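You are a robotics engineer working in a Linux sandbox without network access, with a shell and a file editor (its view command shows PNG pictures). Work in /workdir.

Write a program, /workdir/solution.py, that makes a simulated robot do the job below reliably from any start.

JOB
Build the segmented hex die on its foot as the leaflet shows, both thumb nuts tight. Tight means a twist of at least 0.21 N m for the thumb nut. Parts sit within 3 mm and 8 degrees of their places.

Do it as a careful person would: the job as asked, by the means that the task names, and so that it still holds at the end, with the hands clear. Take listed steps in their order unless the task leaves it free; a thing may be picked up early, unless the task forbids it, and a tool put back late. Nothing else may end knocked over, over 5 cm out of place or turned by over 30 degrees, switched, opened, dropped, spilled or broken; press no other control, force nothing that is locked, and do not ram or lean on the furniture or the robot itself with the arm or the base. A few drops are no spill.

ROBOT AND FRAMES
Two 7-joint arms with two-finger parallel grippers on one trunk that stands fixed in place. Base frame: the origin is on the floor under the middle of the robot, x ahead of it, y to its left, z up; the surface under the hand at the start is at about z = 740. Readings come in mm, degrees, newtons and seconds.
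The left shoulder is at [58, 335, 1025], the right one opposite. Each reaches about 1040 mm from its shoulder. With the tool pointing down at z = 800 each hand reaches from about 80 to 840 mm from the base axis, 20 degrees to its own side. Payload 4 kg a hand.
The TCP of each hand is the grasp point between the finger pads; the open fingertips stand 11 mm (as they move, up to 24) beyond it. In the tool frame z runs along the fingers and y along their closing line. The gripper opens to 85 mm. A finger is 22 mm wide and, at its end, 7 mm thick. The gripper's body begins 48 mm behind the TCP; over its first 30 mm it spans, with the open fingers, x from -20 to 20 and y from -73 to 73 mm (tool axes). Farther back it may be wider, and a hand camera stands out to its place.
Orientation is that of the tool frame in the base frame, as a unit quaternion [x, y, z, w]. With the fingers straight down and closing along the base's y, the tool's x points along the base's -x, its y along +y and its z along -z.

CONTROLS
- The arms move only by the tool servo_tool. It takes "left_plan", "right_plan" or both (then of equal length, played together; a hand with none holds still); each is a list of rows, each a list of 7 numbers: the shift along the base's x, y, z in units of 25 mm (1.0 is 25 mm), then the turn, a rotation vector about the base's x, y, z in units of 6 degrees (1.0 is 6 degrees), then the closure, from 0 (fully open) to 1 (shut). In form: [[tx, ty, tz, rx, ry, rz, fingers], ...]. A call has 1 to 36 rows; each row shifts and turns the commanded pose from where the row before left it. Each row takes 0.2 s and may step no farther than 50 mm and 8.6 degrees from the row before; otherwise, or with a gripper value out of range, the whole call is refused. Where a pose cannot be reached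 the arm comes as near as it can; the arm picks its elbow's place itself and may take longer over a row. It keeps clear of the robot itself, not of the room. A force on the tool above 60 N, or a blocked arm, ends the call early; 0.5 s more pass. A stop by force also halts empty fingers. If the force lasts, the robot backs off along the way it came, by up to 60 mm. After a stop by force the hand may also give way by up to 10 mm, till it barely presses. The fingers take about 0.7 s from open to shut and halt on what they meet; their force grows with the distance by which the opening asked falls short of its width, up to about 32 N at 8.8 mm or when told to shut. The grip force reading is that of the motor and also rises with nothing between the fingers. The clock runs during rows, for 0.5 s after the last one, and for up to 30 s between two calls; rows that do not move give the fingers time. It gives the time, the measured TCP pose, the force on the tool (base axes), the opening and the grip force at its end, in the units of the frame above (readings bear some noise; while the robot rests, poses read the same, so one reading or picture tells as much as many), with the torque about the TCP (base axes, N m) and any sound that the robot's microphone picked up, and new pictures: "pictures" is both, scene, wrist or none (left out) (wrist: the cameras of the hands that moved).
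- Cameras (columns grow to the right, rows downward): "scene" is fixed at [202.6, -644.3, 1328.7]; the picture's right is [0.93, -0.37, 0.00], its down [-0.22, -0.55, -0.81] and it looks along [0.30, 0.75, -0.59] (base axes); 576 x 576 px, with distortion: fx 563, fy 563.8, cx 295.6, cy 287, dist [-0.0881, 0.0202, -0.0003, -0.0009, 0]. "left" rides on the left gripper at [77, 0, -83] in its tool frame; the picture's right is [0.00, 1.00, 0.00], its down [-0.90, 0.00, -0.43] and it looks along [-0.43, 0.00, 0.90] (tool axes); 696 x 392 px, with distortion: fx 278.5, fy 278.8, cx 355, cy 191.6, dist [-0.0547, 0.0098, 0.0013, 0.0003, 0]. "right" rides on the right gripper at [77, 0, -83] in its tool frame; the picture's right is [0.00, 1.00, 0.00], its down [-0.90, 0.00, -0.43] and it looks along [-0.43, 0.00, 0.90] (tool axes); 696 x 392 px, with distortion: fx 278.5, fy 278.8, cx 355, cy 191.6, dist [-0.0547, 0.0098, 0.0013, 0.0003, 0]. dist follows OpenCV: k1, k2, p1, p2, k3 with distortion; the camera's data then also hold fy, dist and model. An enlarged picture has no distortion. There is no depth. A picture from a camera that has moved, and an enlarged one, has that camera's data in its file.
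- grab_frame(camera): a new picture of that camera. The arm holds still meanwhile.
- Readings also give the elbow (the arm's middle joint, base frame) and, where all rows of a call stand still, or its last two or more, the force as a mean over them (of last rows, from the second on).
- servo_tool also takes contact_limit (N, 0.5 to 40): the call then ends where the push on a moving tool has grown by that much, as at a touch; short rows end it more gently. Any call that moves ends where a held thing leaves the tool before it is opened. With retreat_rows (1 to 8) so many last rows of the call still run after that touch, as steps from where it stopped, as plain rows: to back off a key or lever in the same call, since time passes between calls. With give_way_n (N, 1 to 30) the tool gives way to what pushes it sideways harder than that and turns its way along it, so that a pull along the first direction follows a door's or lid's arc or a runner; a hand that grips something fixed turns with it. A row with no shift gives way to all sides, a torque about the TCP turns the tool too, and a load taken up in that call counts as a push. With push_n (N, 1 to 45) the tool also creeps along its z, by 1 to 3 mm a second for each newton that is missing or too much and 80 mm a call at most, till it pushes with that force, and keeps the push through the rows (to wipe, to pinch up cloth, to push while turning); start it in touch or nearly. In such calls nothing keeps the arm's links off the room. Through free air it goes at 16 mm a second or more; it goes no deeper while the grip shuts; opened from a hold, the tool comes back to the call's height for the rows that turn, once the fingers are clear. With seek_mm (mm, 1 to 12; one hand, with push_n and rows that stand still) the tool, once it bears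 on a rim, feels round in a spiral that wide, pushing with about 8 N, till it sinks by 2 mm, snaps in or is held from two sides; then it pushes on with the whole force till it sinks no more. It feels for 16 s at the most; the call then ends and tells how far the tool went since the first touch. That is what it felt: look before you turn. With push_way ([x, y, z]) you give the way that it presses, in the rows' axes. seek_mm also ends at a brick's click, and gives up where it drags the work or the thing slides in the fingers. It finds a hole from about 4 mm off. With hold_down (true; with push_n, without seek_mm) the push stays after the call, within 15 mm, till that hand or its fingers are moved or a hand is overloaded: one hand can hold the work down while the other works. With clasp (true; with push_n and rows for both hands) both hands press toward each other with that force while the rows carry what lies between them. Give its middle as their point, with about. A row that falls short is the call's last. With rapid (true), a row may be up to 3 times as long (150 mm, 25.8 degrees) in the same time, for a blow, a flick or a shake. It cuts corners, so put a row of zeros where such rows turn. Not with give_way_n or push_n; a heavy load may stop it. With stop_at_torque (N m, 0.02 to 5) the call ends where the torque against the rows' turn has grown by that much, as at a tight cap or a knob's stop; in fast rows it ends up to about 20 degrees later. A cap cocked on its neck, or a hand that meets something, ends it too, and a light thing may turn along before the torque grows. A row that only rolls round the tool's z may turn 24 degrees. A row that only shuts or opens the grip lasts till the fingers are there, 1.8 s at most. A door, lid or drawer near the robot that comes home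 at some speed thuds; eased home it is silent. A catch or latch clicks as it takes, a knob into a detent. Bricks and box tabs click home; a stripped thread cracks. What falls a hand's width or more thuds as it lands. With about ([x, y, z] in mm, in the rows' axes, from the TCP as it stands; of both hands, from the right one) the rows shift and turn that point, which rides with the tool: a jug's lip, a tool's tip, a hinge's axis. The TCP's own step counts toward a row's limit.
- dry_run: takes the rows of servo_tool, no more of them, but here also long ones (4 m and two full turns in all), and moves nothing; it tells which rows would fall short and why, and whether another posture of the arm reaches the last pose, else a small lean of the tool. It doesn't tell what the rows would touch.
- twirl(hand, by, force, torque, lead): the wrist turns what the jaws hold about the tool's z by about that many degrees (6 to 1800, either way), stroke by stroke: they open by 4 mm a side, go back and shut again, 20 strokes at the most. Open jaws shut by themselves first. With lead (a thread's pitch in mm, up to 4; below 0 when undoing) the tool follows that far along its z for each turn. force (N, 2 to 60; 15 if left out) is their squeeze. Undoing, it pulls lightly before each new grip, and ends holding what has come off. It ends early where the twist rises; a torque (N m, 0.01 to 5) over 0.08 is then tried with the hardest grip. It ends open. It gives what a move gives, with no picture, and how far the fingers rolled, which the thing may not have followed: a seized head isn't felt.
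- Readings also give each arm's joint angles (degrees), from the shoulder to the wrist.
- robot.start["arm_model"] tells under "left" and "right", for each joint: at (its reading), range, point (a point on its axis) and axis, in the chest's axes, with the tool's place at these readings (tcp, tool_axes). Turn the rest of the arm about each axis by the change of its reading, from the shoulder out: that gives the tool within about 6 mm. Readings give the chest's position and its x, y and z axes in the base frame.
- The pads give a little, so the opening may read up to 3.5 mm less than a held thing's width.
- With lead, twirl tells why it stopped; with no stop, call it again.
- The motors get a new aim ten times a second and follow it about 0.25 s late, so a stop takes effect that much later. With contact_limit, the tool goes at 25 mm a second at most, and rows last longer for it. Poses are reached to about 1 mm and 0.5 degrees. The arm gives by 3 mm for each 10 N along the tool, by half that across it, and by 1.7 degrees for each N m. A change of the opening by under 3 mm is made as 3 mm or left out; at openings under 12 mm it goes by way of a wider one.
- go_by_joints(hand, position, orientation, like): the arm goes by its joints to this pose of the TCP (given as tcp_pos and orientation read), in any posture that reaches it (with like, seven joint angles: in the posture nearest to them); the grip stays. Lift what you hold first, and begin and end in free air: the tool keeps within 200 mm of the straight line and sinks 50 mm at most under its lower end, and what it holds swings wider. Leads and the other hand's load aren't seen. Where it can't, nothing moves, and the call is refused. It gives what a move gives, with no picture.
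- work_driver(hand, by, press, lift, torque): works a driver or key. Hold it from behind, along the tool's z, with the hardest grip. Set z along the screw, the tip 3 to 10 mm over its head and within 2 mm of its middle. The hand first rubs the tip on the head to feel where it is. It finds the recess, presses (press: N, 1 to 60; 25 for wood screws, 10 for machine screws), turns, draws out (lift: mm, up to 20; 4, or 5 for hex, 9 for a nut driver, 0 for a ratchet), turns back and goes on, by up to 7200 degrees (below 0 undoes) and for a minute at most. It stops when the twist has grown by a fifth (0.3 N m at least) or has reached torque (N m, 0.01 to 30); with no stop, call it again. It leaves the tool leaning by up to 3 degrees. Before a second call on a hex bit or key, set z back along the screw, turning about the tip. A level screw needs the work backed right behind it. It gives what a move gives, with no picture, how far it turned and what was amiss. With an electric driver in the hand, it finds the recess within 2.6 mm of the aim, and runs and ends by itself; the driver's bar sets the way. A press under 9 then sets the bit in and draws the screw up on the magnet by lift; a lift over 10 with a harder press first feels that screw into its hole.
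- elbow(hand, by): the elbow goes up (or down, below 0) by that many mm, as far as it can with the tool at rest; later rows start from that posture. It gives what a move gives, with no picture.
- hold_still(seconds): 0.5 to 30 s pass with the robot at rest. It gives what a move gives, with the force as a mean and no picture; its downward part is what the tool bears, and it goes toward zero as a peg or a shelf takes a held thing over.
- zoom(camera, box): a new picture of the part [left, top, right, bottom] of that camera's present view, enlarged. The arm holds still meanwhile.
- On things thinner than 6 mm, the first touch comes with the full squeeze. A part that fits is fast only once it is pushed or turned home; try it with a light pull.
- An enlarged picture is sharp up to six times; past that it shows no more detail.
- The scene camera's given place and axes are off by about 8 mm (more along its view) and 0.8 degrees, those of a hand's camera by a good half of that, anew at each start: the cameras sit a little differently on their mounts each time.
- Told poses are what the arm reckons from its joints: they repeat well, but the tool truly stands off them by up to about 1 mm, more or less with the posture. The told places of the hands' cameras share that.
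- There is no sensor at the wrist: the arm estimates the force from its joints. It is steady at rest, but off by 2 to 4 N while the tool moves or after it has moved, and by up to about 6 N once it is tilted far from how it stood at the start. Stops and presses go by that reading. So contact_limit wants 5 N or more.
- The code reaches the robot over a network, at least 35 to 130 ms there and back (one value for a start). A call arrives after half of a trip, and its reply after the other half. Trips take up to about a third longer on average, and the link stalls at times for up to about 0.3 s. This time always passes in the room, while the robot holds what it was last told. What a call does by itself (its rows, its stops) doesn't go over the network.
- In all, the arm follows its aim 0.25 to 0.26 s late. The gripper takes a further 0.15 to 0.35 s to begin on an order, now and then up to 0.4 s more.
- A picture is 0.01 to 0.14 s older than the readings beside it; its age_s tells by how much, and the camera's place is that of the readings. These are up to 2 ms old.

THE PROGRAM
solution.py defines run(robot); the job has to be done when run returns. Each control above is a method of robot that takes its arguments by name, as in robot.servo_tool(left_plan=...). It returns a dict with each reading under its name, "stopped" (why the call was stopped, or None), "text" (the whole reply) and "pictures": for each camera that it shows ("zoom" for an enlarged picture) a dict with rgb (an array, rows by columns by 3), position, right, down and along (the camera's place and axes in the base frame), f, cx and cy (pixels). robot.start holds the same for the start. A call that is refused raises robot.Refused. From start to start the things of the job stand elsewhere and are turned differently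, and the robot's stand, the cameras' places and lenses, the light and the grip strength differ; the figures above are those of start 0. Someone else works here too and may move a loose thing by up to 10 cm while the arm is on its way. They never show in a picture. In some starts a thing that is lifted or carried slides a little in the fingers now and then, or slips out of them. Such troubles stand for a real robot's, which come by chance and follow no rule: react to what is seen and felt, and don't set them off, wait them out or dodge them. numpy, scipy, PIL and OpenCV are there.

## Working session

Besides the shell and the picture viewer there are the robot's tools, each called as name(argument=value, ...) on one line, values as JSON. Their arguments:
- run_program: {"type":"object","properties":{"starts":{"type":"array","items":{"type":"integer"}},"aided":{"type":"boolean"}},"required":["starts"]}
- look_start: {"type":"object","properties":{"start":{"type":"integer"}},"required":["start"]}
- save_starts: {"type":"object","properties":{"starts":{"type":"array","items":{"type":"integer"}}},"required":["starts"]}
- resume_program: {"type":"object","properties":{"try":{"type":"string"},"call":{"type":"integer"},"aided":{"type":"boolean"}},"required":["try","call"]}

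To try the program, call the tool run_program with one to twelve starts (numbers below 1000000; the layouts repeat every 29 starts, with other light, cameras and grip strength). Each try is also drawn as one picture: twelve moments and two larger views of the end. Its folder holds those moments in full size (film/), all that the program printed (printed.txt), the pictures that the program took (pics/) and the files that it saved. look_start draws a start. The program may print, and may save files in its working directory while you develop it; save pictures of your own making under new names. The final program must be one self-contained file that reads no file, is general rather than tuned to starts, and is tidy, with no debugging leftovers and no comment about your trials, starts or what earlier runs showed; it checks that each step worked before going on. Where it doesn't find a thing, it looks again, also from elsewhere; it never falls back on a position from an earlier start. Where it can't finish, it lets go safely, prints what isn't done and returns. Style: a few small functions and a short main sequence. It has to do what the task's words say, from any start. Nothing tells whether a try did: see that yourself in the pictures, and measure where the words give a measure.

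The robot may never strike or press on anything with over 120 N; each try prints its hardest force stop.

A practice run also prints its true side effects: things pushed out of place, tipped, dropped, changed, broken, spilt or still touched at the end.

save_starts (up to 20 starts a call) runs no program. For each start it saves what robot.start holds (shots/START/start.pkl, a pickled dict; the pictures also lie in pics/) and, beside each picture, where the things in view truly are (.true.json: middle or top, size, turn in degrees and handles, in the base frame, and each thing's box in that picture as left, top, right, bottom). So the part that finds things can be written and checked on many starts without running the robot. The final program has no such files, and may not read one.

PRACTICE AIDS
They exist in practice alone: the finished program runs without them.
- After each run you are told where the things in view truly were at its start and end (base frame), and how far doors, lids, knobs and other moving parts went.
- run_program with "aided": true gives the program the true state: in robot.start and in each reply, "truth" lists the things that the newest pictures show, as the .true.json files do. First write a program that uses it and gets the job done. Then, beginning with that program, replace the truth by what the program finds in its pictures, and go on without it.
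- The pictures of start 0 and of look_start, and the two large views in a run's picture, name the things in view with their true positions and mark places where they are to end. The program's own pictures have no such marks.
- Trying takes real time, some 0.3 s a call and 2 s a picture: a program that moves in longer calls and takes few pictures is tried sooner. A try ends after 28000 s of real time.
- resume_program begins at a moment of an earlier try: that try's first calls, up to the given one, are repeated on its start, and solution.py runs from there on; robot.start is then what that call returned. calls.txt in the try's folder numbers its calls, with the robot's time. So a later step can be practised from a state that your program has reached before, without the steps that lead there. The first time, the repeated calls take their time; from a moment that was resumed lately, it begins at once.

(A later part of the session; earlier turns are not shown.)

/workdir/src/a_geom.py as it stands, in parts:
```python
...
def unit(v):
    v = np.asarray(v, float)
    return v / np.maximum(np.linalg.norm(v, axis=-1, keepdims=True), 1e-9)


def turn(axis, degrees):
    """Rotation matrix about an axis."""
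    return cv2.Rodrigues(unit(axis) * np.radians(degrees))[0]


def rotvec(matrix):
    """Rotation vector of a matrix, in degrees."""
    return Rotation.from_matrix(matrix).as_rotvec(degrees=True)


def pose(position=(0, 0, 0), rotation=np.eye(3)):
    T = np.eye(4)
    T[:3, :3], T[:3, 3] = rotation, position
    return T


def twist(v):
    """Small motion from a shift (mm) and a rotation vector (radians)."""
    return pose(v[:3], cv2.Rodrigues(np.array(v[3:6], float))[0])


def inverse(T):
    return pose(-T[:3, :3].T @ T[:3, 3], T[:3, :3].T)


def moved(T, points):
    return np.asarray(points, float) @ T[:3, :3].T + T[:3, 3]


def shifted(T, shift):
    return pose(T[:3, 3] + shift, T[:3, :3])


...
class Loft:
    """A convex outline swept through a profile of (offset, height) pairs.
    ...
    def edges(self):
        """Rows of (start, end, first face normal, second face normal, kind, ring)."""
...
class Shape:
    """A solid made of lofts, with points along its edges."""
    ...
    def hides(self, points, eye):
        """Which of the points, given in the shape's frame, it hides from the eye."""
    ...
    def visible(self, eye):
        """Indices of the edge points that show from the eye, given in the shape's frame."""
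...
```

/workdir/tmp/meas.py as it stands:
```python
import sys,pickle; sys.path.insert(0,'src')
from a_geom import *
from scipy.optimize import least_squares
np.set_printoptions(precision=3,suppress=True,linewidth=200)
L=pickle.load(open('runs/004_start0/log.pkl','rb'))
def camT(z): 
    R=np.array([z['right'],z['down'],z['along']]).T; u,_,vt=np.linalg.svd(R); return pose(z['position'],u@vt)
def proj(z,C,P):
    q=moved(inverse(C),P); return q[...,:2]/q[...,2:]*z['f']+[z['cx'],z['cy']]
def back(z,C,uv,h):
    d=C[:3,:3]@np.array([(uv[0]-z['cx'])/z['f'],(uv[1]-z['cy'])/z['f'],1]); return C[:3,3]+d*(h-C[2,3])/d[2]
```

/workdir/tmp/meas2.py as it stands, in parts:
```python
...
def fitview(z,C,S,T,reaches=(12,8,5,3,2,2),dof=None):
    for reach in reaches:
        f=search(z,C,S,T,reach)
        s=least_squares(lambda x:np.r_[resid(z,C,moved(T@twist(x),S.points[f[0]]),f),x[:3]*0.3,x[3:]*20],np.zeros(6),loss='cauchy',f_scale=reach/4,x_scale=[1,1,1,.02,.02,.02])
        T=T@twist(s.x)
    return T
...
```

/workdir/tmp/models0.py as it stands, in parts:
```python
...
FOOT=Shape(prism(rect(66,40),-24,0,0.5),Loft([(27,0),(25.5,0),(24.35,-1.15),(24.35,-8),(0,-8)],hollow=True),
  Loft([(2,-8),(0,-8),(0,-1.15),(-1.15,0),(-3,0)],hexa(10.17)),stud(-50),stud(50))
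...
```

run_program(starts=[0])

```text
start 0: the program crashed; ended at 60 s after 47 calls; force stops 0; side effects: none; picture: runs/005_start0/film.png
truly, at the start (base frame, mm): carbide segment middle [522.0, -196.0, 770.0], turned 18.0 degrees; carbide segment middle [586.0, -105.0, 770.0], turned -34.0 degrees; carbide segment middle [574.0, -26.0, 770.0], turned -117.0 degrees; carbide segment middle [439.0, 34.0, 770.0], turned -95.0 degrees; carbide segment middle [398.0, -241.0, 758.0], turned -60.0 degrees; carbide segment middle [572.0, -258.0, 747.0], turned 2.0 degrees; stress ring middle [506.0, 358.0, 763.0], turned 152.0 degrees; hexagon setting bar middle [573.0, 158.0, 782.0], turned -147.0 degrees; face washer middle [407.0, 349.0, 756.0], turned 4.0 degrees; clamp plate middle [593.0, 260.0, 764.0], turned -90.0 degrees; thumb nut middle [431.0, -51.0, 760.0], turned 53.0 degrees; thumb nut middle [624.0, 30.0, 760.0], turned 46.0 degrees; die foot middle [505.0, 60.0, 794.0], turned -90.0 degrees; hex die board middle [505.0, 60.0, 750.0], turned -90.0 degrees; hex die leaflet middle [793.0, 10.0, 873.0], turned -86.0 degrees
truly, at the end (base frame, mm): carbide segment middle [499.0, -68.0, 760.0], turned 162.0 degrees; carbide segment middle [586.0, -105.0, 770.0], turned -34.0 degrees; carbide segment middle [574.0, -26.0, 770.0], turned -117.0 degrees; carbide segment middle [439.0, 34.0, 770.0], turned -95.0 degrees; carbide segment middle [398.0, -241.0, 758.0], turned -60.0 degrees; carbide segment middle [572.0, -258.0, 747.0], turned 2.0 degrees; stress ring middle [506.0, 358.0, 763.0], turned 152.0 degrees; hexagon setting bar middle [573.0, 158.0, 782.0], turned -147.0 degrees; face washer middle [407.0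, 349.0, 756.0], turned 4.0 degrees; clamp plate middle [593.0, 260.0, 764.0], turned -90.0 degrees; thumb nut middle [431.0, -51.0, 760.0], turned 53.0 degrees; thumb nut middle [624.0, 30.0, 760.0], turned 46.0 degrees; die foot middle [505.0, 60.0, 794.0], turned -90.0 degrees; hex die board middle [505.0, 60.0, 750.0], turned -90.0 degrees; hex die leaflet middle [793.0, 10.0, 873.0], turned -86.0 degrees
, 74.0]
right_elbow: [339.9, -325.0, 1339.0]
right joints allow a turn about the tool's z of: [320.0, -130.0]
chest position: [0.0, 0.1, 1025.0]
chest axes: [[1.0, 0.0, 0.0], [0.0, 1.0, 0.0], [0.0, 0.0, 1.0]]
grip 3.83 times; it has an f, cx and cy of its own [ 77.98  -1.07 -82.5 ]
go right [ 520.7 -194.8  888. ] -> [ 519.9 -194.8  888. ] angerr 0.0 gap 13.6 F [-0.5 -0.9 -1.1] None [0.0, 35.0, -25.5, 92.8, 17.3, 56.2, 77.0] 50.6
held 3.87 times; it has an f, cx and cy of its own [ 77.79  -1.13 -82.7 ]
gj [518.45233567  52.025      906.        ] [ 31.1  47.1 -19.7  62.9  15.   72.3  10.5] -> [538.3 -98.8 896.1] [11.9, 40.1, -23.8, 80.8, 16.8, 62.6, 50.7] 52.9 stopped (right hand): the held thing left the tool; the commanded pose is now the measured one clock: 52.9 stopped (right hand): the held thing left the tool; the commanded pose is now the measured one
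held 3.91 times; it has an f, cx and cy of its own [ 74.76   0.13 -82.58]
go right [518.5  52.  836. ] -> [ 539.1 -101.6  825.9] angerr 29.11 gap 0.0 F [ 1.1 -1.6  0.7] None [12.8, 45.3, -21.8, 85.3, 19.2, 53.2, 48.8] 54.0
hover 2.28 times; it has an f, cx and cy of its own [ 77.18  -1.73 -82.8 ]
go right [518.5  52.  821. ] -> [ 538.7 -101.5  810.7] angerr 29.11 gap 0.0 F [ 1.  -0.2  0.7] None [13.0, 46.5, -21.3, 86.1, 19.7, 51.2, 48.4] 56.2
in 2.28 times; it has an f, cx and cy of its own [ 77.19  -1.24 -83.1 ]
go right [518.5  52.  821. ] -> [ 539.7 -102.   811.2] angerr 29.11 gap 20.1 F [ 0.8 -0.1  0.6] None [12.9, 46.6, -21.3, 86.0, 19.7, 51.3, 48.5] 57.4
go right [ 539.7 -102.   851.2] -> [ 560.8 -255.1  841.2] angerr 29.11 gap 20.1 F [ 0.9 -0.8  1. ] None [-5.7, 41.7, -23.3, 90.0, 19.3, 52.5, 64.9] 59.5
Traceback (most recent call last):
  File "solution.py", line 244, in run
    R.go(grip=0.77); R.go(R.p+[0,0,40]); R.snap(F,90,'after')
                                         ~~~~~~^^^^^^^^^^^^^^
  File "solution.py", line 196, in snap
    r=s.robot.zoom(camera=s.hand,box=[max(0,int(u-h*1.7)),max(0,int(v-h)),min(696,int(u+h*1.7)),min(392,int(v+h))])
Refused: -1879 is not a number from 0 to 392
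```

```bash
cd /workdir && grep -v '^left_\|^chest' runs/005_start0/printed.txt | cut -c1-330 | head -75; python3 - <<'EOF'
import pickle,numpy as np
from PIL import Image
L=pickle.load(open('runs/005_start0/log.pkl','rb'))
print([(z['tag'],z['rgb'].shape) for z in L])
o=Image.new('RGB',(576*3,576*2))
for k in range(5): o.paste(Image.fromarray(L[k]['rgb']),((k%3)*576,(k//3)*576))
o.save('tmp/a.png')
o=Image.new('RGB',(696*2,392*2))
for k in range(4): o.paste(Image.fromarray(L[k+5]['rgb']),((k%2)*696,(k//2)*392))
o.save('tmp/b.png')
EOF
```

```text
gj [350, 480, 1050] [-94.8  10.6 -79.3 102.9  10.7  75.4 102.9] -> [ 349.8  480.3 1050.4] [-89.9, 13.4, -74.5, 100.9, 13.2, 75.8, 102.6] 3.9 None clock: 3.9 chest axes: [[1.0, 0.0, 0.0], [0.0, 1.0, 0.0], [0.0, 0.0, 1.0]]
gj [ 336.42402328 -311.65011576  982.87445491] [-13.3  17.1 -47.  110.4  26.1  81.2  23.7] -> [ 336.4 -312.3  982.8] [-14.0, 18.5, -46.9, 109.5, 27.3, 81.2, 24.1] 10.4 None clock: 10.4 chest axes: [[1.0, 0.0, 0.0], [0.0, 1.0, 0.0], [0.0, 0.0, 1.0]]
go right [ 336.4 -311.7  982.9] -> [ 336.5 -312.2  982.7] angerr 0.22 gap 85.3 F [1.1 0.1 0.7] None [-14.0, 18.5, -46.9, 109.5, 27.3, 81.2, 24.1] 11.3
gj [ 336.42402328 -311.65011576  982.87445491] [-13.3  17.1 -47.  110.4  26.1  81.2  23.7] -> [ 336.5 -312.2  982.7] [-14.0, 18.5, -46.9, 109.5, 27.3, 81.2, 24.1] 12.2 None clock: 12.2 chest axes: [[1.0, 0.0, 0.0], [0.0, 1.0, 0.0], [0.0, 0.0, 1.0]]
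go right [ 336.4 -311.7  982.9] -> [ 336.5 -312.2  982.7] angerr 0.22 gap 13.3 F [1.1 0.1 0.8] None [-14.0, 18.5, -46.9, 109.5, 27.3, 81.2, 24.1] 14.6
gj [ 336.42402328 -311.65011576  982.87445491] [-13.3  17.1 -47.  110.4  26.1  81.2 113.7] -> [ 336.3 -311.3  982.7] [-13.4, 18.0, -46.0, 109.6, 26.9, 80.8, 114.5] 20.0 None clock: 20.0 chest axes: [[1.0, 0.0, 0.0], [0.0, 1.0, 0.0], [0.0, 0.0, 1.0]]
go right [ 336.4 -311.7  982.9] -> [ 336.3 -311.3  982.6] angerr 0.2 gap 13.3 F [ 1.6 -0.2  0.9] None [-13.4, 18.0, -46.0, 109.6, 26.9, 80.8, 114.5] 20.9
gj [500, -120, 900] [ 10.1  34.4 -25.4  90.4  16.4  58.9 139.9] -> [ 499.6 -119.4  899.6] [8.8, 35.3, -26.6, 89.9, 17.5, 59.1, 139.7] 23.0 None clock: 23.0 chest axes: [[1.0, 0.0001, 0.0], [-0.0001, 1.0, 0.0], [0.0, 0.0, 1.0]]
right hand would fall short: row 1 (row 1: joint 4 at its end (1 is at the shoulder); short by 259.0 mm and 0.0 degrees; no clear posture reaches the last pose from here)
{'stopped': None, 'text': 'every row is in reach', 'every row is in reach': '', 'pictures': {}}
go right [ 500. -120.  900.] -> [ 499.8 -119.5  900.1] angerr 0.11 gap 84.7 F [ 1.1 -1.3  0. ] None [8.7, 35.3, -26.7, 90.0, 17.5, 59.0, 139.7] 24.8
0 84.7 0.0
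go right [ 500. -120.  900.] -> [ 499.8 -119.4  900.1] angerr 0.11 gap 68.0 F [ 1.2 -1.2  0. ] None [8.7, 35.3, -26.7, 90.0, 17.5, 59.0, 139.7] 26.0
0.2 68.0 0.0
go right [ 500. -120.  900.] -> [ 499.2 -120.3  900.1] angerr 0.11 gap 50.7 F [ 1.7 -1.   1.2] None [8.6, 35.2, -26.7, 90.2, 17.5, 58.9, 139.8] 27.1
0.4 50.7 0.2
go right [ 500. -120.  900.] -> [ 499.3 -120.3  900.1] angerr 0.11 gap 34.0 F [ 1.5 -1.   1.4] None [8.6, 35.2, -26.7, 90.2, 17.5, 58.9, 139.8] 28.2
0.6 34.0 0.1
go right [ 500. -120.  900.] -> [ 499.3 -120.3  900.1] angerr 0.11 gap 16.7 F [ 1.5 -1.1  1.2] None [8.6, 35.2, -26.7, 90.2, 17.5, 58.9, 139.8] 29.6
0.8 16.7 0.0
go right [ 500. -120.  900.] -> [ 499.3 -120.2  900.1] angerr 0.11 gap 8.2 F [ 1.6 -1.   1.5] None [8.6, 35.2, -26.7, 90.2, 17.5, 58.9, 139.8] 30.7
0.9 8.2 0.0
go right [ 500. -120.  900.] -> [ 499.3 -120.3  900.1] angerr 0.11 gap 0.0 F [ 1.6 -1.1  1.4] None [8.6, 35.2, -26.7, 90.2, 17.5, 58.9, 139.8] 32.1
1 0.0 24.3
go right [ 500. -120.  900.] -> [ 499.2 -120.3  900.1] angerr 0.11 gap 20.7 F [ 1.6 -1.   1.4] None [8.6, 35.2, -26.7, 90.2, 17.5, 58.9, 139.8] 33.2
0.75 20.7 0.1
go right [ 500. -120.  790.] -> [ 499.6 -119.7  789.9] angerr 0.23 gap 20.7 F [ 1.4 -1.5  2.2] None [11.0, 44.8, -23.0, 96.3, 23.3, 43.8, 135.0] 34.4
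tips 3.47 times; it has an f, cx and cy of its own [ 78.43   0.4  -82.59]
go right [ 500. -120.  765.] -> [ 500.  -120.3  776. ] angerr 0.11 gap 20.7 F [-0.1 -0.7  1.6] stopped in row 11 (right hand): the force on the tool changed by as much as was asked; the commanded pose now lies on the row's line, as far along as the tool got [11.3, 46.2, -22.4, 96.8, 24.2, 41.9, 134.3] 37.1
clock: 37.1
right_tcp_pos: [500.0, -120.3, 776.0]
right_orientation: [0.0, 1.0, 0.0, -0.001]
right_contact_force: [-0.1, -0.7, 1.6]
right_torque: [0.07, 0.0, -0.03]
right_finger_gap: 20.7
right_finger_force: 0.3
right_joint angles: [11.3, 46.2, -22.4, 96.8, 24.2, 41.9, 134.3]
right_elbow: [357.0, -277.1, 1318.0]
right joints allow a turn about the tool's z of: [360.0, -70.0]
stopped in row 11 (right hand): the force on the tool changed by as much as was asked; the commanded pose now lies on the row's line, as far along as the tool got
go right [ 500.  -120.3  776. ] -> [ 500.2 -120.1  776. ] angerr 0.0 gap 20.7 F [ 0.1 -0.3  1.1] None [11.3, 46.2, -22.4, 96.8, 24.2, 41.9, 134.3] 38.4
go right [ 500.2 -120.1  777. ] -> [ 500.2 -120.   776.9] angerr 0.0 gap 20.7 F [ 1.4 -0.9  0. ] None [11.3, 46.1, -22.4, 96.7, 24.1, 42.1, 134.3] 39.8
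go right [ 500.2 -120.   777.9] -> [ 500.1 -120.1  778.2] angerr 0.0 gap 20.7 F [ 0.8 -1.   0. ] None [11.2, 46.0, -22.5, 96.7, 24.1, 42.2, 134.4] 41.1
go right [ 500. -120.  860.] -> [ 500.2 -119.3  860.7] angerr 0.16 gap 20.7 F [-0.1 -0.8  0.4] None [8.6, 38.6, -26.9, 92.9, 20.5, 53.5, 137.2] 42.4
gj [ 520.7 -194.8  868. ] [  1.1  36.1 -24.8  94.5  17.9  53.4  75.8] -> [ 520.7 -194.5  868.4] [0.4, 36.6, -24.8, 94.0, 17.9, 53.3, 76.7] 46.2 None clock: 46.2 chest axes: [[1.0, 0.0, 0.0], [0.0, 1.0, 0.0], [0.0, 0.0, 1.0]]
go right [ 520.7 -194.8  818. ] -> [ 520.  -194.9  817.6] angerr 0.15 gap 20.7 F [ 1.8 -0.1  0.3] None [1.9, 41.1, -22.6, 97.0, 20.5, 46.1, 74.5] 47.2
pre 4.08 times; it has an f, cx and cy of its own [ 77.66  -1.05 -83.09]
go right [ 520.7 -194.8  806.9] -> [ 520.5 -195.2  807.1] angerr 0.0 gap 20.7 F [ 2.4 -0.8  1. ] None [2.2, 42.1, -22.1, 97.5, 21.1, 44.5, 74.0] 48.2
go right [ 520.7 -194.8  806.9] -> [ 520.3 -195.3  807.3] angerr 0.0 gap 13.6 F [ 2.  -0.3  1.9] None [2.2, 42.1, -22.1, 97.5, 21.1, 44.6, 74.0] 49.4
clock: 49.4
right_tcp_pos: [520.3, -195.3, 807.3]
right_orientation: [0.586, 0.811, 0.0, 0.0]
right_contact_force: [2.0, -0.3, 1.9]
right_mean force: [2.23, -0.54, 1.43]
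right_torque: [0.07, 0.3, 0.0]
right_finger_gap: 13.6
right_finger_force: 31.9
right_joint angles: [2.2, 42.1, -22.1, 97.5, 21.1, 44.6, 74.0]
right_elbow: [339.9, -325.0, 1339.0]
right joints allow a turn about the tool's z of: [320.0, -130.0]
grip 3.83 times; it has an f, cx and cy of its own [ 77.98  -1.07 -82.5 ]
go right [ 520.7 -194.8  888. ] -> [ 519.9 -194.8  888. ] angerr 0.0 gap 13.6 F [-0.5 -0.9 -1.1] None [0.0, 35.0, -25.5, 92.8, 17.3, 56.2, 77.0] 50.6
held 3.87 times; it has an f, cx and cy of its own [ 77.79  -1.13 -82.7 ]
gj [518.45233567  52.025      906.        ] [ 31.1  47.1 -19.7  62.9  15.   72.3  10.5] -> [538.3 -98.8 896.1] [11.9, 40.1, -23.8, 80.8, 16.8, 62.6, 50.7] 52.9 stopped (right hand): the held thing left the tool; the commanded pose is now the measured one clock: 52.9 stopped (right hand): the held thing left the tool; the command
held 3.91 times; it has an f, cx and cy of its own [ 74.76   0.13 -82.58]
go right [518.5  52.  836. ] -> [ 539.1 -101.6  825.9] angerr 29.11 gap 0.0 F [ 1.1 -1.6  0.7] None [12.8, 45.3, -21.8, 85.3, 19.2, 53.2, 48.8] 54.0
hover 2.28 times; it has an f, cx and cy of its own [ 77.18  -1.73 -82.8 ]
go right [518.5  52.  821. ] -> [ 538.7 -101.5  810.7] angerr 29.11 gap 0.0 F [ 1.  -0.2  0.7] None [13.0, 46.5, -21.3, 86.1, 19.7, 51.2, 48.4] 56.2
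in 2.28 times; it has an f, cx and cy of its own [ 77.19  -1.24 -83.1 ]
go right [518.5  52.  821. ] -> [ 539.7 -102.   811.2] angerr 29.11 gap 20.1 F [ 0.8 -0.1  0.6] None [12.9, 46.6, -21.3, 86.0, 19.7, 51.3, 48.5] 57.4
go right [ 539.7 -102.   851.2] -> [ 560.8 -255.1  841.2] angerr 29.11 gap 20.1 F [ 0.9 -0.8  1. ] None [-5.7, 41.7, -23.3, 90.0, 19.3, 52.5, 64.9] 59.5
Traceback (most recent call last):
[('grip', (576, 576, 3)), ('tip', (576, 576, 3)), ('grip', (576, 576, 3)), ('tip', (576, 576, 3)), ('grip', (576, 576, 3)), ('tips', (390, 696, 3)), ('pre', (390, 696, 3)), ('grip', (390, 696, 3)), ('held', (390, 696, 3)), ('held', (390, 696, 3)), ('hover', (390, 696, 3)), ('in', (390, 696, 3))]
```

View /workdir/tmp/a.png

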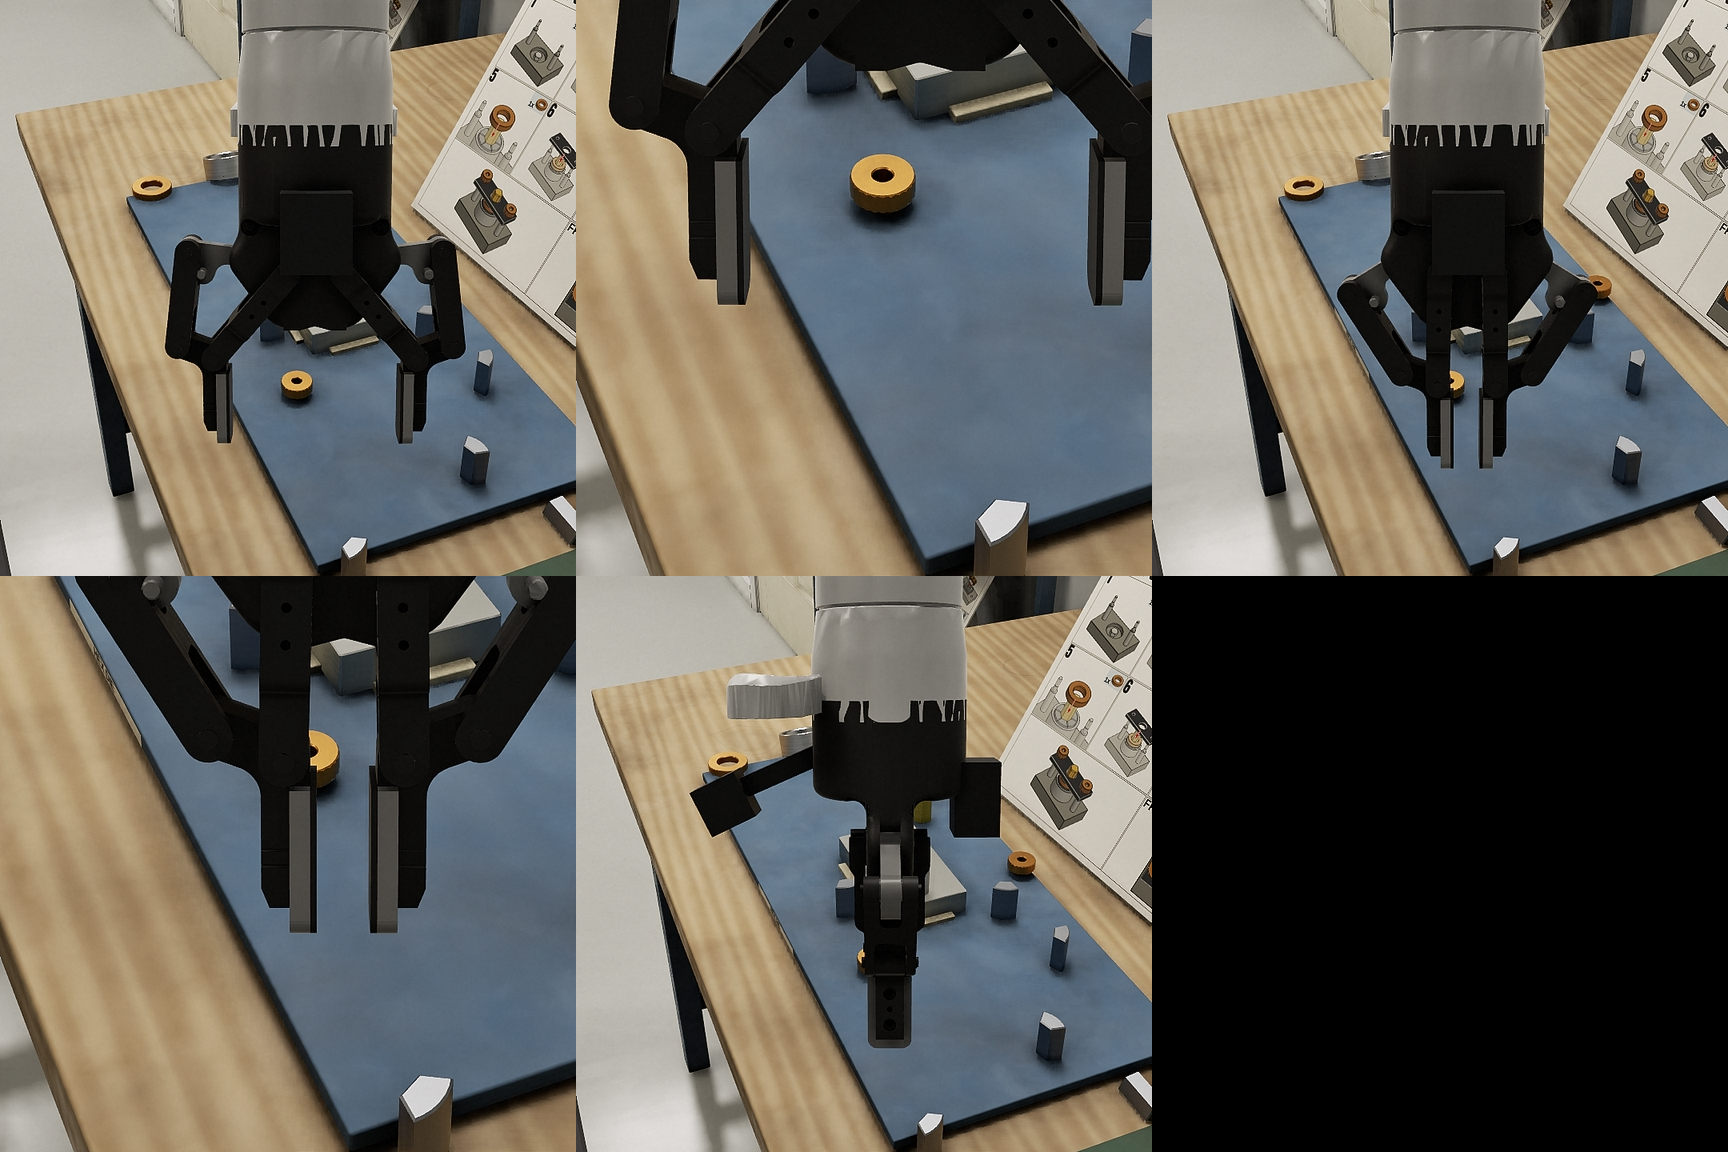

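View /workdir/tmp/b.png

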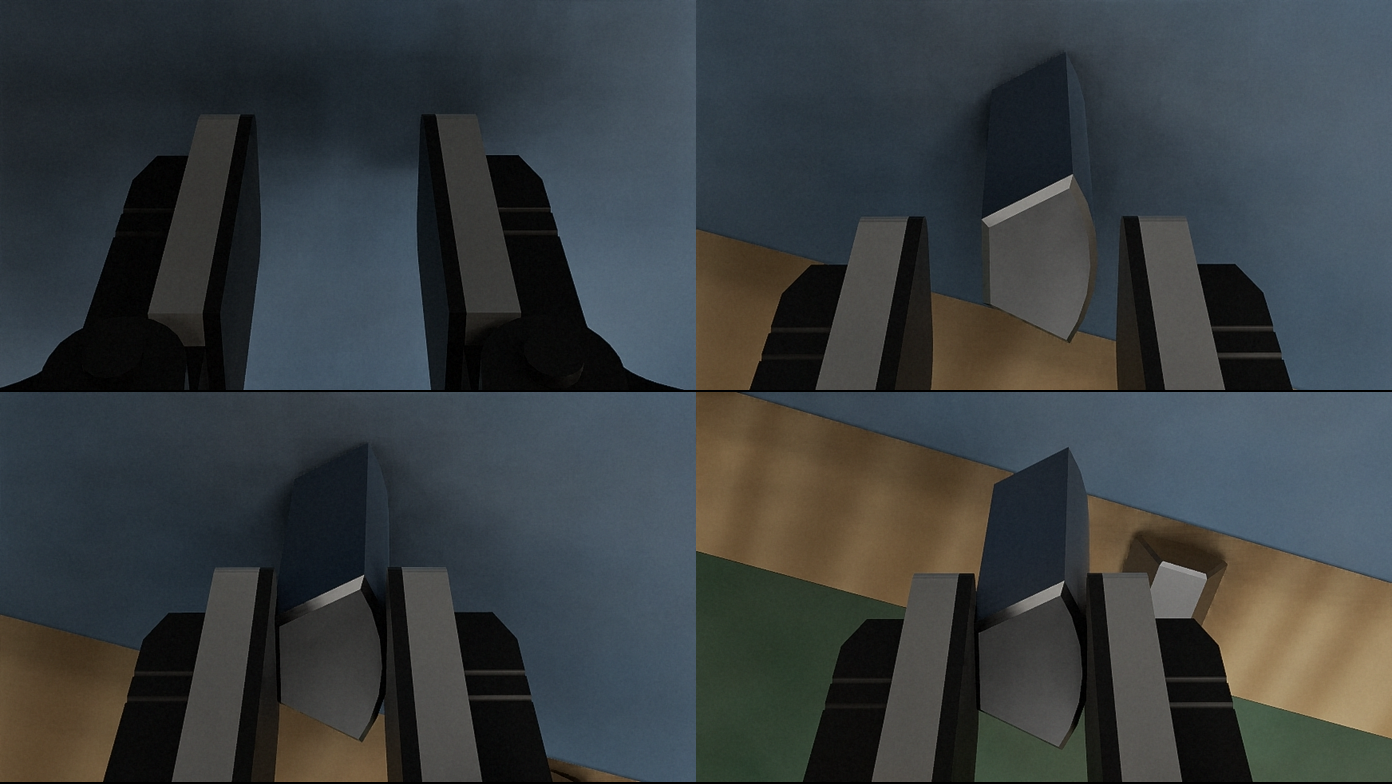

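```bash
cd /workdir && python3 - <<'EOF'
exec(open('tmp/meas2.py').read())
M=twist(np.load('tmp/m1.npy'))
T0=pose([503.6,60.6,776],turn(Z,90)); E=[]
N=np.array([[0,1,0],[-0.9023,0,-0.431],[-0.431,0,0.9023]]).T; u,_,vt=np.linalg.svd(N); N=u@vt
for i in range(11):
    z=L[i];C=camT(z)@M; T=fitview(z,C,FOOT,T0); E.append(inverse(C)@T)
for z in L: print(z['hand'],z['tp'],(z['position']-z['tp']-z['tR']@[77,0,-83]).round(2),rotvec(camT(z)[:3,:3]@N.T@z['tR'].T).round(2))
for name,fn in (('cam',camT),('tcp',lambda z:pose(z['tp'],z['tR'])@pose([77,0,-83],N)),('mix',lambda z:pose(z['tp'],camT(z)[:3,:3]@N.T)@pose([77,0,-83],N))):
    def r(x):
        out=[]
        for z,e in zip(L,E):
            W=fn(z)@twist(x[:6])@e; D=inverse(T0@twist(np.r_[x[6:9],0,0,x[9]]))@W
            out+=list(D[:3,3])+list(np.radians(rotvec(D[:3,:3]))*(60 if z['tag']=='foot' else 10))
        return np.r_[out,x[8]*3]
    s=least_squares(r,np.zeros(10)); print(name,s.x[:3],np.degrees(s.x[3:6]),(T0@twist(np.r_[s.x[6:9],0,0,s.x[9]]))[:3,3],s.fun[:-1].reshape(-1,6).std(0))
L5=pickle.load(open('runs/005_start0/log.pkl','rb'))
for z in L5[:5]:
    C=camT(z); T=pose(z['tp'],z['tR']); print(z['gap'],z['f'],moved(inverse(C),z['tp']),proj(z,C,moved(T,[[0,0,0],[0,0,-100],[0,50,0],[50,0,0]])).round(0).tolist())
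EOF
```

```text
right [472.   60.1 937.5] [-1.1   0.35 -0.2 ] [0.   0.   0.01]
right [559.3  59.6 961.4] [-1.3   0.25 -0.5 ] [ 0.    0.01 -0.01]
right [503.5 -64.3 916.9] [-1.1   0.65 -0.3 ] [ 0.01 -0.    0.02]
right [588.5 141.5 916.9] [-1.35  0.24 -0.07] [0.11 0.02 0.  ]
right [501.3 113.1 898.8] [-1.35  0.42 -0.58] [-0.    0.01  0.12]
right [518.5  70.  919.5] [-1.35  0.33 -0.12] [0.07 0.01 0.07]
right [466.5  53.1 938.1] [-1.38  0.74 -0.1 ] [-0.05 -0.08  0.16]
right [425.2  52.7 889. ] [-1.48  0.59  0.  ] [-0.01 -0.1   0.06]
right [539.2  53.3 852.2] [-1.08  0.29  0.1 ] [-0.04 -0.06  0.05]
right [500.2   6.  908. ] [-1.39  0.53 -0.13] [-0.01 -0.09 -0.03]
right [502.   64.  886.8] [-1.56  0.35 -0.08] [ 0.03 -0.08  0.08]
right [ 595.6 -203.2  861.9] [-1.03  0.23 -0.53] [-0.01  0.03  0.1 ]
right [ 479.7 -202.7  820.9] [-1.04  0.34  0.  ] [-0.02 -0.01  0.05]
right [ 645.5 -265.3  833.7] [-1.31  0.62 -0.08] [-0.12  0.06 -0.02]
right [ 538.2 -265.5  798.7] [-1.23  0.4   0.07] [-0.01 -0.01  0.02]
right [ 568.  -235.2  798.4] [-1.38  0.41 -0.3 ] [-0.01 -0.07  0.02]
right [ 427.2 -135.1  846.4] [-0.97 -0.17 -0.09] [ 0.05  0.02 -0.07]
right [426.8 -19.6 805.3] [-1.16  0.3  -0.  ] [ 0.07 -0.01  0.08]
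left [649.9 158.2 927.4] [-0.3   0.06  0.6 ] [-0.01  0.03 -0.02]
left [499.9 158.8 866.2] [-0.61  0.05  0.94] [-0.01  0.04  0.01]
left [670.4 260.4 902.4] [-0.6   0.06  0.5 ] [ 0.02 -0.01  0.07]
left [520.4 260.4 846.2] [-0.78  0.32  0.46] [ 0.03 -0.02  0.03]
left [583.3 358.2 882.3] [-0.63  0.    0.69] [ 0.01 -0.06  0.09]
left [448.8 358.1 833.7] [-0.23  0.36  0.15] [-0.08 -0.02  0.06]
left [484.7 348.9 853.6] [-0.73  0.31  0.45] [-0.03  0.01 -0.05]
left [365.4 349.2 811.3] [-0.28  0.1   0.56] [0.02 0.09 0.1 ]
cam [1.46  1.013 2.648] [0.193 0.193 0.117] [503.5    60.688 776.002] [0.071 0.13  0.119 0.03  0.039 0.02 ]
tcp [1.577 0.97  2.847] [0.226 0.163 0.131] [504.666  60.248 776.002] [0.131 0.139 0.114 0.029 0.069 0.053]
mix [1.579 0.886 2.865] [0.184 0.162 0.105] [504.735  60.259 776.005] [0.102 0.17  0.094 0.034 0.053 0.02 ]
85.3 968.0 [  0.283  69.143 493.107] [[289.0, 427.0], [290.0, 232.0], [387.0, 427.0], [289.0, 398.0]]
85.3 2008.1 [  0.283  69.143 493.107] [[291.0, 271.0], [292.0, -133.0], [495.0, 272.0], [291.0, 210.0]]
13.3 968.0 [  0.283  69.143 493.107] [[289.0, 427.0], [290.0, 232.0], [387.0, 427.0], [289.0, 398.0]]
13.3 2008.1 [  0.283  69.143 493.107] [[291.0, 271.0], [292.0, -133.0], [495.0, 272.0], [291.0, 210.0]]
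13.3 968.0 [ -0.239  68.777 493.781] [[288.0, 426.0], [288.0, 231.0], [288.0, 397.0], [190.0, 426.0]]
```

```bash
cd /workdir
cat > src/b_parts.py <<'EOF'


# ---------------------------------------------------------------- the kit

def hexagon(apothem):
    return [(60 * i, apothem) for i in range(6)]


def rectangle(half_length, half_width):
    return [(0, half_length), (90, half_width), (180, half_length), (270, half_width)]


def prism(sides, low, high, chamfer, at=(0, 0)):
    c = chamfer
    return Loft([(-c - 1, low), (-c, low), (0, low + c), (0, high - c), (-c, high), (-c - 1, high)], sides, at)


def tube(inner, outer, half, inner_chamfer, outer_chamfer):
    a, b, middle = inner_chamfer, outer_chamfer, (inner + outer) / 2
    return Loft([(middle, -half), (outer - b, -half), (outer, b - half), (outer, half - b), (outer - b, half),
                 (inner + a, half), (inner, half - a), (inner, a - half), (inner + a, -half), (middle, -half)])


def bore(radius, half, x=0):
    return Loft([(radius + 2, half), (radius + 1, half), (radius, half - 1), (radius, 1 - half),
                 (radius + 1, -half), (radius + 2, -half)], at=(x, 0), hollow=True)


def stud(x):
    return Loft([(9, 0), (7, 0), (7, 36.5), (6.5, 37), (4, 37), (4, 58.1), (3, 60), (0, 60)], at=(x, 0))


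STUD_X, STUD_TOP = 50, 60
BOARD_Z, TABLE_Z = -24, -36
BOARD_HALF = np.array([290, 130])
SEGMENT_RADIUS = 17.15

FOOT = Shape(prism(rectangle(66, 40), BOARD_Z, 0, 0.6),
             Loft([(27, 0), (25.5, 0), (24.35, -1.15), (24.35, -8), (0, -8)], hollow=True),
             Loft([(2, -8), (0, -8), (0, -1.15), (-1.15, 0), (-3, 0)], hexagon(10.17)),
             stud(-STUD_X), stud(STUD_X), spacing=2.5)
SEGMENT = Shape(prism([(a, 23.81 - SEGMENT_RADIUS * np.cos(np.radians(a))) for a in range(-25, 26, 10)]
                      + [(120, 8.465), (180, 6.8), (240, 8.465)], -18, 18, 0.9))
RING = Shape(tube(24.45, 29.5, 13, 1.4, 0.6))
BAR = Shape(prism(hexagon(10), -30, 30, 1.45))
WASHER = Shape(tube(12.2, 23.4, 4.5, 1, 0.6))
PLATE = Shape(prism(rectangle(63, 22), -4.5, 4.5, 0.6), bore(12.45, 4.5), bore(4.65, 4.5, -STUD_X),
              bore(4.65, 4.5, STUD_X), spacing=2.5)
NUT = Shape(Loft([(6, -8), (8.4, -8), (9, -7.4), (9, -2), (13.1, -2), (13.7, -1.3), (13.7, 7.3), (13.1, 8),
                  (4.9, 8), (4.3, 7.4), (4.3, -7.4), (4.9, -8), (6, -8)]))
EOF
cat > src/c_see.py <<'EOF'


# ---------------------------------------------------------------- seeing

CAMERA_AXES = np.array([Y, unit([-0.9023, 0, -0.431]), unit([-0.431, 0, 0.9023])]).T
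NOMINAL_MOUNT = pose([77, 0, -83], CAMERA_AXES)


class View:
    """An undistorted picture with the pose of the tool that took it."""

    def __init__(self, picture, tool, mount, gap):
        self.rgb, self.tool, self.mount, self.gap = picture["rgb"], tool, mount, gap
        self.focal, self.centre = picture["f"], np.array([picture["cx"], picture["cy"]])
        self.size = np.array(self.rgb.shape[1::-1])
        self.image = cv2.GaussianBlur(np.log(self.rgb.astype(np.float32) + 22), (0, 0), 0.8)
        steps = np.linalg.norm(self.image[::3, 2::3][:, :200] - self.image[::3, :-2:3][:, :200], axis=2) / 2
        self.faint = max(0.012, 2.5 * float(np.median(steps)))

    @property
    def camera(self):
        return self.tool @ self.mount

    def project(self, points):
        seen = moved(inverse(self.camera), points)
        return seen[..., :2] / np.maximum(seen[..., 2:], 1) * self.focal + self.centre

    def covers(self, pixels, margin=3):
        return ((pixels > margin) & (pixels < self.size - margin)).all(-1)

    def scale(self, point):
        """Pixels to the millimetre at a point."""
        return self.focal / moved(inverse(self.camera), point)[2]

    def shown(self, shape, T, others=()):
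        """Indices of the shape's edge points that neither it, the others nor the fingers hide."""
        eye = self.camera[:3, 3]
        index = shape.visible(moved(inverse(T), eye))
        points = moved(T, shape.points[index])
        keep = self.covers(self.project(points))
        keep &= ~behind_fingers(moved(inverse(self.tool), points), self.mount[:3, 3], self.gap)
        for other, place in others:
            back = inverse(place)
            keep[keep] = ~other.hides(moved(back, points[keep]), moved(back, eye))
        return index[keep]

    def probe(self, shape, T, index, reach):
        """Where the edge points fall, their normals, and the edges met along them within `reach` pixels."""
        points = moved(T, shape.points[index])
        pixels = self.project(points)
        run = (self.project(points + 0.1 * shape.tangents[index] @ T[:3, :3].T) - pixels) * 10
        along = unit(run)
        normals = along[:, ::-1] * [-1, 1]
        steps = np.arange(-np.ceil(reach) - 3, np.ceil(reach) + 3.5)
        lanes = []
        for side in (-2, 0, 2):
            grid = ((pixels + side * along)[:, None] + normals[:, None] * steps[:, None]).astype(np.float32)
            lanes.append(cv2.remap(self.image, grid, None, cv2.INTER_LINEAR, borderMode=cv2.BORDER_REPLICATE))
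        profile = sum(lanes) / 3
        slope = np.linalg.norm(profile[:, 2:] - profile[:, :-2], axis=2) / 2
        sideways = np.linalg.norm(lanes[2] - lanes[0], axis=2)[:, 2:-2] / 4
        before, peak, after = slope[:, :-2], slope[:, 1:-1], slope[:, 2:]
        offsets = steps[2:-2] + np.clip(0.5 * (before - after) / np.minimum(before - 2 * peak + after, -1e-9), -.5, .5)
        strength = np.where((peak >= before) & (peak > after), np.maximum(peak - 1.5 * sideways - self.faint / 2, 0), 0)
        lengths = shape.lengths[index] * np.linalg.norm(run, axis=1) / self.scale(T[:3, 3])
        return points, normals, offsets, strength / (strength + self.faint), lengths


def finger_boxes(gap):
    """Corner pairs of boxes that hold the fingers and their links, in the tool's frame."""
    g, t = gap / 2, tip_reach(gap)
    one = np.array([[[-11, g, t - 38], [11, g + 7.3, t]],
                    [[-10, g, t - 45], [10, g + 14, t - 6]],
                    [[-19, g - 1, t - 58], [19, g + 15, t - 36]],
                    [[-14, g, t - 58], [14, g + 34, t - 42]],
                    [[-19, min(g, 20), t - 74], [19, min(g + 46, 76), t - 58]]])
    other = one * [1, -1, 1]
    return np.concatenate([one, np.stack([other.min(1), other.max(1)], 1)])


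def tip_reach(gap):
    """How far the fingertips stand beyond the TCP at an opening."""
    return np.sqrt(57.5 ** 2 - (gap / 2 - 5.7) ** 2) - 33.3


def behind_fingers(points, eye, gap):
    boxes = finger_boxes(gap) + np.array([[-0.4], [0.4]])
    rays = points - eye
    shares = (boxes[:, :, None] - eye) / np.where(np.abs(rays) < 1e-6, 1e-6, rays)
    enter, leave = shares.min(1).max(-1), shares.max(1).min(-1)
    return ((enter < leave) & (enter < 1)).any(0)


def edge_rows(view, shape, T, index, blur):
    """Least-squares rows that draw the shape's edges to the picture's: points, directions, gaps, weights."""
    scale = view.scale(T[:3, 3])
    width = max(blur * scale, 0.8)
    points, normals, offsets, evidence, lengths = view.probe(shape, T, index, 2.5 * width)
    pull = evidence * np.exp(-0.5 * (offsets / width) ** 2)
    total = pull.sum(1) + 1e-9
    seen = moved(inverse(view.camera), points)
    directions = np.c_[normals, -(normals * seen[:, :2]).sum(1) / seen[:, 2]] * (view.focal / seen[:, 2:] / scale)
    weights = lengths * total / (total + 0.25) * (scale / width) ** 2 * 0.25
    return points, directions @ view.camera[:3, :3].T, (pull * offsets).sum(1) / total / scale, weights


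def support(shape, T, views, others=()):
    """How well the pictures bear a pose out: (evidence in mm of edge, share of the edges that are there)."""
    found = expected = 0
    for view in views:
        index = view.shown(shape, T, others)
        if len(index):
            width = max(0.2 * view.scale(T[:3, 3]), 0.9)
            _, _, offsets, evidence, lengths = view.probe(shape, T, index, 2.5 * width)
            found += lengths @ (evidence * np.exp(-0.5 * (offsets / width) ** 2)).max(1)
            expected += lengths.sum()
    return found - 0.25 * expected, found / max(expected, 30)


def fit(shape, T, views, slack, blurs, others=(), anchor=None):
    """Moves a pose till the shape's edges lie on those in the pictures.

    `slack` tells how far it may stray from the anchor, along and about the base axes (mm, degrees).
    """
    anchor = T if anchor is None else anchor
    stiffness = np.diag(1 / np.r_[slack[:3], np.radians(slack[3:])] ** 2)
    damping = np.diag([1, 1, 1, 300, 300, 300]) * 0.02
    for step, blur in enumerate(blurs):
        if step % 3 == 0:
            shown = [(view, view.shown(shape, T, others)) for view in views]
        strayed = np.r_[T[:3, 3] - anchor[:3, 3], cv2.Rodrigues(T[:3, :3] @ anchor[:3, :3].T)[0][:, 0]]
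        normal, push = stiffness + damping / blur ** 2, -stiffness @ strayed
        for view, index in shown:
            if len(index):
                points, directions, gaps, weights = edge_rows(view, shape, T, index, blur)
                rows = np.c_[directions, np.cross(points - T[:3, 3], directions)]
                normal, push = normal + rows.T * weights @ rows, push + rows.T * weights @ gaps
        change = np.linalg.solve(normal, push)
        T = pose(T[:3, 3] + change[:3], cv2.Rodrigues(change[3:])[0] @ T[:3, :3])
    return T


COARSE, FINE = (2, 1.5, 1.2, 0.9, 0.7, 0.5, 0.35, 0.25, 0.2), (0.4, 0.3, 0.25, 0.2, 0.15, 0.15)


def polish(shape, T, views, slack, others=(), anchor=None):
    """A fine fit, begun from several sides, since every chamfer shows two edges."""
    anchor = T if anchor is None else anchor
    best = fit(shape, T, views, slack, FINE, others, anchor)
    score = support(shape, best, views, others)
    axes = views[0].camera[:3, :3]
    ray = unit(best[:3, 3] - views[0].camera[:3, 3])
    for shift in (*(sign * 0.8 * axes[:, k] for k in (0, 1) for sign in (1, -1)), 2 * ray, -2 * ray):
        trial = fit(shape, shifted(best, shift), views, slack, FINE, others, anchor)
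        trial_score = support(shape, trial, views, others)
        if trial_score[0] > score[0]:
            best, score = trial, trial_score
    return best, score
EOF
cat > src/e_hand.py <<'EOF'


# ---------------------------------------------------------------- the arms

UPPER_ARM, FOREARM, WRIST = 420.8, 314.3, 309.5
DOWN = np.diag([-1.0, 1.0, -1.0])
TOOL_AT_ZERO = np.diag([-1.0, -1.0, 1.0])
FULL_GAP = 85


class Trouble(Exception):
    """A step did not go as meant."""


class Hand:
    def __init__(self, robot, side):
        self.robot, self.side, self.sign = robot, side, 1 if side == "left" else -1
        model = robot.start["arm_model"][side]
        self.chest = pose(robot.start["chest position"], np.array(robot.start["chest axes"]).T)
        self.shoulder = np.array(model["point"][1])
        self.limits = np.array(model["range"])
        self.signs = np.array([-self.sign, 1, self.sign, 1, self.sign, 1, self.sign])
        self.mount, self.closure = NOMINAL_MOUNT.copy(), 0.0
        self.read(robot.start)
        self.aim = self.pose

    def read(self, reply):
        self.reply, key = reply, self.side + "_"
        self.pose = pose(reply[key + "tcp_pos"], Rotation.from_quat(reply[key + "orientation"]).as_matrix())
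        self.gap, self.joints = reply[key + "finger_gap"], np.array(reply[key + "joint angles"])
        self.force = np.array(reply.get(key + "mean force", reply[key + "contact_force"]))
        return reply["stopped"]

    def chain(self, joints):
        """The tool's pose, the elbow and the wrist at these joint angles."""
        q = joints * self.signs
        upper = turn(Z, q[0]) @ turn(Y, q[1])
        lower = upper @ turn(Z, q[2]) @ turn(Y, q[3])
        tool = lower @ turn(Z, q[4]) @ turn(Y, q[5]) @ turn(Z, q[6]) @ TOOL_AT_ZERO
        elbow = self.shoulder + UPPER_ARM * upper[:, 2]
        wrist = elbow + FOREARM * lower[:, 2]
        return self.chest @ pose(wrist + WRIST * tool[:, 2], tool), *moved(self.chest, [elbow, wrist])

    def posture(self, T, swivels=(15, 0, 30, -15, 45, -30, 60)):
        """The easiest joint angles that reach a pose and their strain, or None and infinity."""
        T = inverse(self.chest) @ T
        span = T[:3, 3] - WRIST * T[:3, 2] - self.shoulder
        length, axis = np.linalg.norm(span), unit(span)
        best, least = None, np.inf
        if not 270 < length < UPPER_ARM + FOREARM - 8:
            return best, least
        along = (length ** 2 + UPPER_ARM ** 2 - FOREARM ** 2) / (2 * length)
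        for swivel in swivels:
            out = turn(axis, -self.sign * swivel) @ unit(Z - axis * axis[2])
            elbow = axis * along + out * np.sqrt(UPPER_ARM ** 2 - along ** 2)
            q, frame = [], np.eye(3)
            for limb in (elbow, span - elbow, T[:3, 2]):
                x, y, z = frame.T @ unit(limb)
                q += [np.degrees(np.arctan2(y, x)), np.degrees(np.arccos(np.clip(z, -1, 1)))]
                frame = frame @ turn(Z, q[-2]) @ turn(Y, q[-1])
            roll = frame.T @ T[:3, :3] @ TOOL_AT_ZERO
            joints = np.r_[q, np.degrees(np.arctan2(roll[1, 0], roll[0, 0]))] * self.signs
            room = np.minimum(joints - self.limits[:, 0], self.limits[:, 1] - joints).min()
            strain = abs(swivel - 15) / 60 + max(0, 25 - room) / 8 + max(0, 25 - q[5]) / 8
            if room > 7 and strain < least:
                best, least = joints, strain
        return best, least

    def rows(self, T, step, spin):
        shift, rotation = T[:3, 3] - self.aim[:3, 3], rotvec(T[:3, :3] @ self.aim[:3, :3].T)
        count = max(1, int(np.ceil(max(np.linalg.norm(shift) / step, np.linalg.norm(rotation) / spin))))
        return [[*map(float, shift / count / 25), *map(float, rotation / count / 6), self.closure]] * count

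    def line(self, T, step=25, spin=7, rest=0, **options):
        """Moves straight to a pose; tells why it was stopped, if it was."""
        rows = self.rows(T, step, spin) + [[0] * 6 + [self.closure]] * rest
        for first in range(0, len(rows), 36):
            stopped = self.read(self.robot.servo_tool(**{self.side + "_plan": rows[first:first + 36]}, **options))
            if stopped:
                self.aim = self.pose
                return stopped
        self.aim = T
        return None

    def jump(self, T, joints):
        quaternion = Rotation.from_matrix(T[:3, :3]).as_quat()
        stopped = self.read(self.robot.go_by_joints(hand=self.side, position=T[:3, 3].tolist(),
                                                    orientation=quaternion.tolist(), like=joints.tolist()))
        self.aim = self.pose if stopped else T
        return stopped

    def jaws(self, gap):
        self.closure = float(np.clip(1 - gap / FULL_GAP, 0, 1))
        return self.line(self.aim)

    def view(self, point, span):
        """An enlarged picture about a point, `span` mm high there."""
        lens = self.robot.start["pictures"][self.side]
        seen = moved(inverse(self.pose @ self.mount), point)
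        size = np.array(lens["rgb"].shape[1::-1])
        half = size / 2 * np.clip(lens["f"] * span / seen[2] / size[1], 1 / 6, 1)
        middle = np.clip(seen[:2] / seen[2] * lens["f"] + [lens["cx"], lens["cy"]], half, size - half)
        box = np.round(np.r_[middle - half, middle + half]).astype(int).tolist()
        picture = self.robot.zoom(camera=self.side, box=box)["pictures"]["zoom"]
        axes = np.array([picture["right"], picture["down"], picture["along"]]).T
        tool = pose(self.pose[:3, 3], Rotation.from_matrix(axes @ CAMERA_AXES.T).as_matrix())
        return View(picture, tool, self.mount, self.gap)


def upright_tool(position, yaw):
    return pose(position, turn(Z, yaw) @ DOWN)


def looking(point, yaw, height, ahead, aside):
    """The upright tool's pose whose camera is `height` over a point, which lies ahead of it and aside."""
    rotation = turn(Z, yaw) @ DOWN
    return pose(point - rotation @ (NOMINAL_MOUNT[:3, 3] + [-ahead, aside, height]), rotation)
EOF
cat > tmp/dbg.py <<'EOF'

import pickle, time
LOG=[]
def keep(tag,view,**kw):
    LOG.append(dict(tag=tag,pic=dict(rgb=view.rgb,f=view.focal,cx=view.centre[0],cy=view.centre[1]),tool=view.tool,mount=view.mount.copy(),gap=view.gap,**kw))
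    return view
def dump(): pickle.dump(LOG,open('log.pkl','wb'))
def go(h,T):
    q,_=h.posture(T)
    if q is None: print('unreachable',h.side,T[:3,3]); return 'unreachable'
    return h.jump(T,q)
np.set_printoptions(precision=2,suppress=True,linewidth=200)
EOF
cat src/a_geom.py src/b_parts.py src/c_see.py src/e_hand.py tmp/dbg.py > solution.py; cat >> solution.py <<'EOF'
def run(robot):
    t0=time.time()
    H={s:Hand(robot,s) for s in('left','right')}; R,L=H['right'],H['left']
    go(L,upright_tool([300,480,1050],60))
    truth=robot.start['truth']; foot=np.array([t for t in truth if t['name']=='die foot'][0]['centre'])
    segs=[t for t in truth if t['name']=='carbide segment' and t['tilt']==0 and t['centre'][2]==770 and t['centre'][1]<foot[1]-100]
    for t,depth in zip(segs,(5.5,8,16)):
        c=np.array(t['centre']); yaw=(t['yaw']-90+200)%180-200
        G=upright_tool(c+[0,0,18+24.1-depth],yaw); R.jaws(24)
        go(R,shifted(G,[0,0,90])); R.line(G); R.jaws(0); keep('g',R.view(c,50)); print('depth',depth,'gap',R.gap,R.reply['right_finger_force'],R.reply['clock'])
        s=R.line(shifted(G,[0,0,75])); keep('l',R.view(moved(R.pose,[0,0,35]),50))
        for k in range(4):
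            if s: break
            T=upright_tool(G[:3,3]+[-60*(k%2==0),-150*(k%2==0),75],yaw-40*(k%2==0))
            s=R.line(T) if k<2 else go(R,T); print(k,s,R.gap,R.reply['clock']); keep('c',R.view(moved(R.pose,[0,0,35]),50))
        if not s: R.line(G,contact_limit=6)
        R.jaws(24); R.line(shifted(R.aim,[0,0,80]))
    dump(); print('real',time.time()-t0)
EOF
```

```text
(no output)
```

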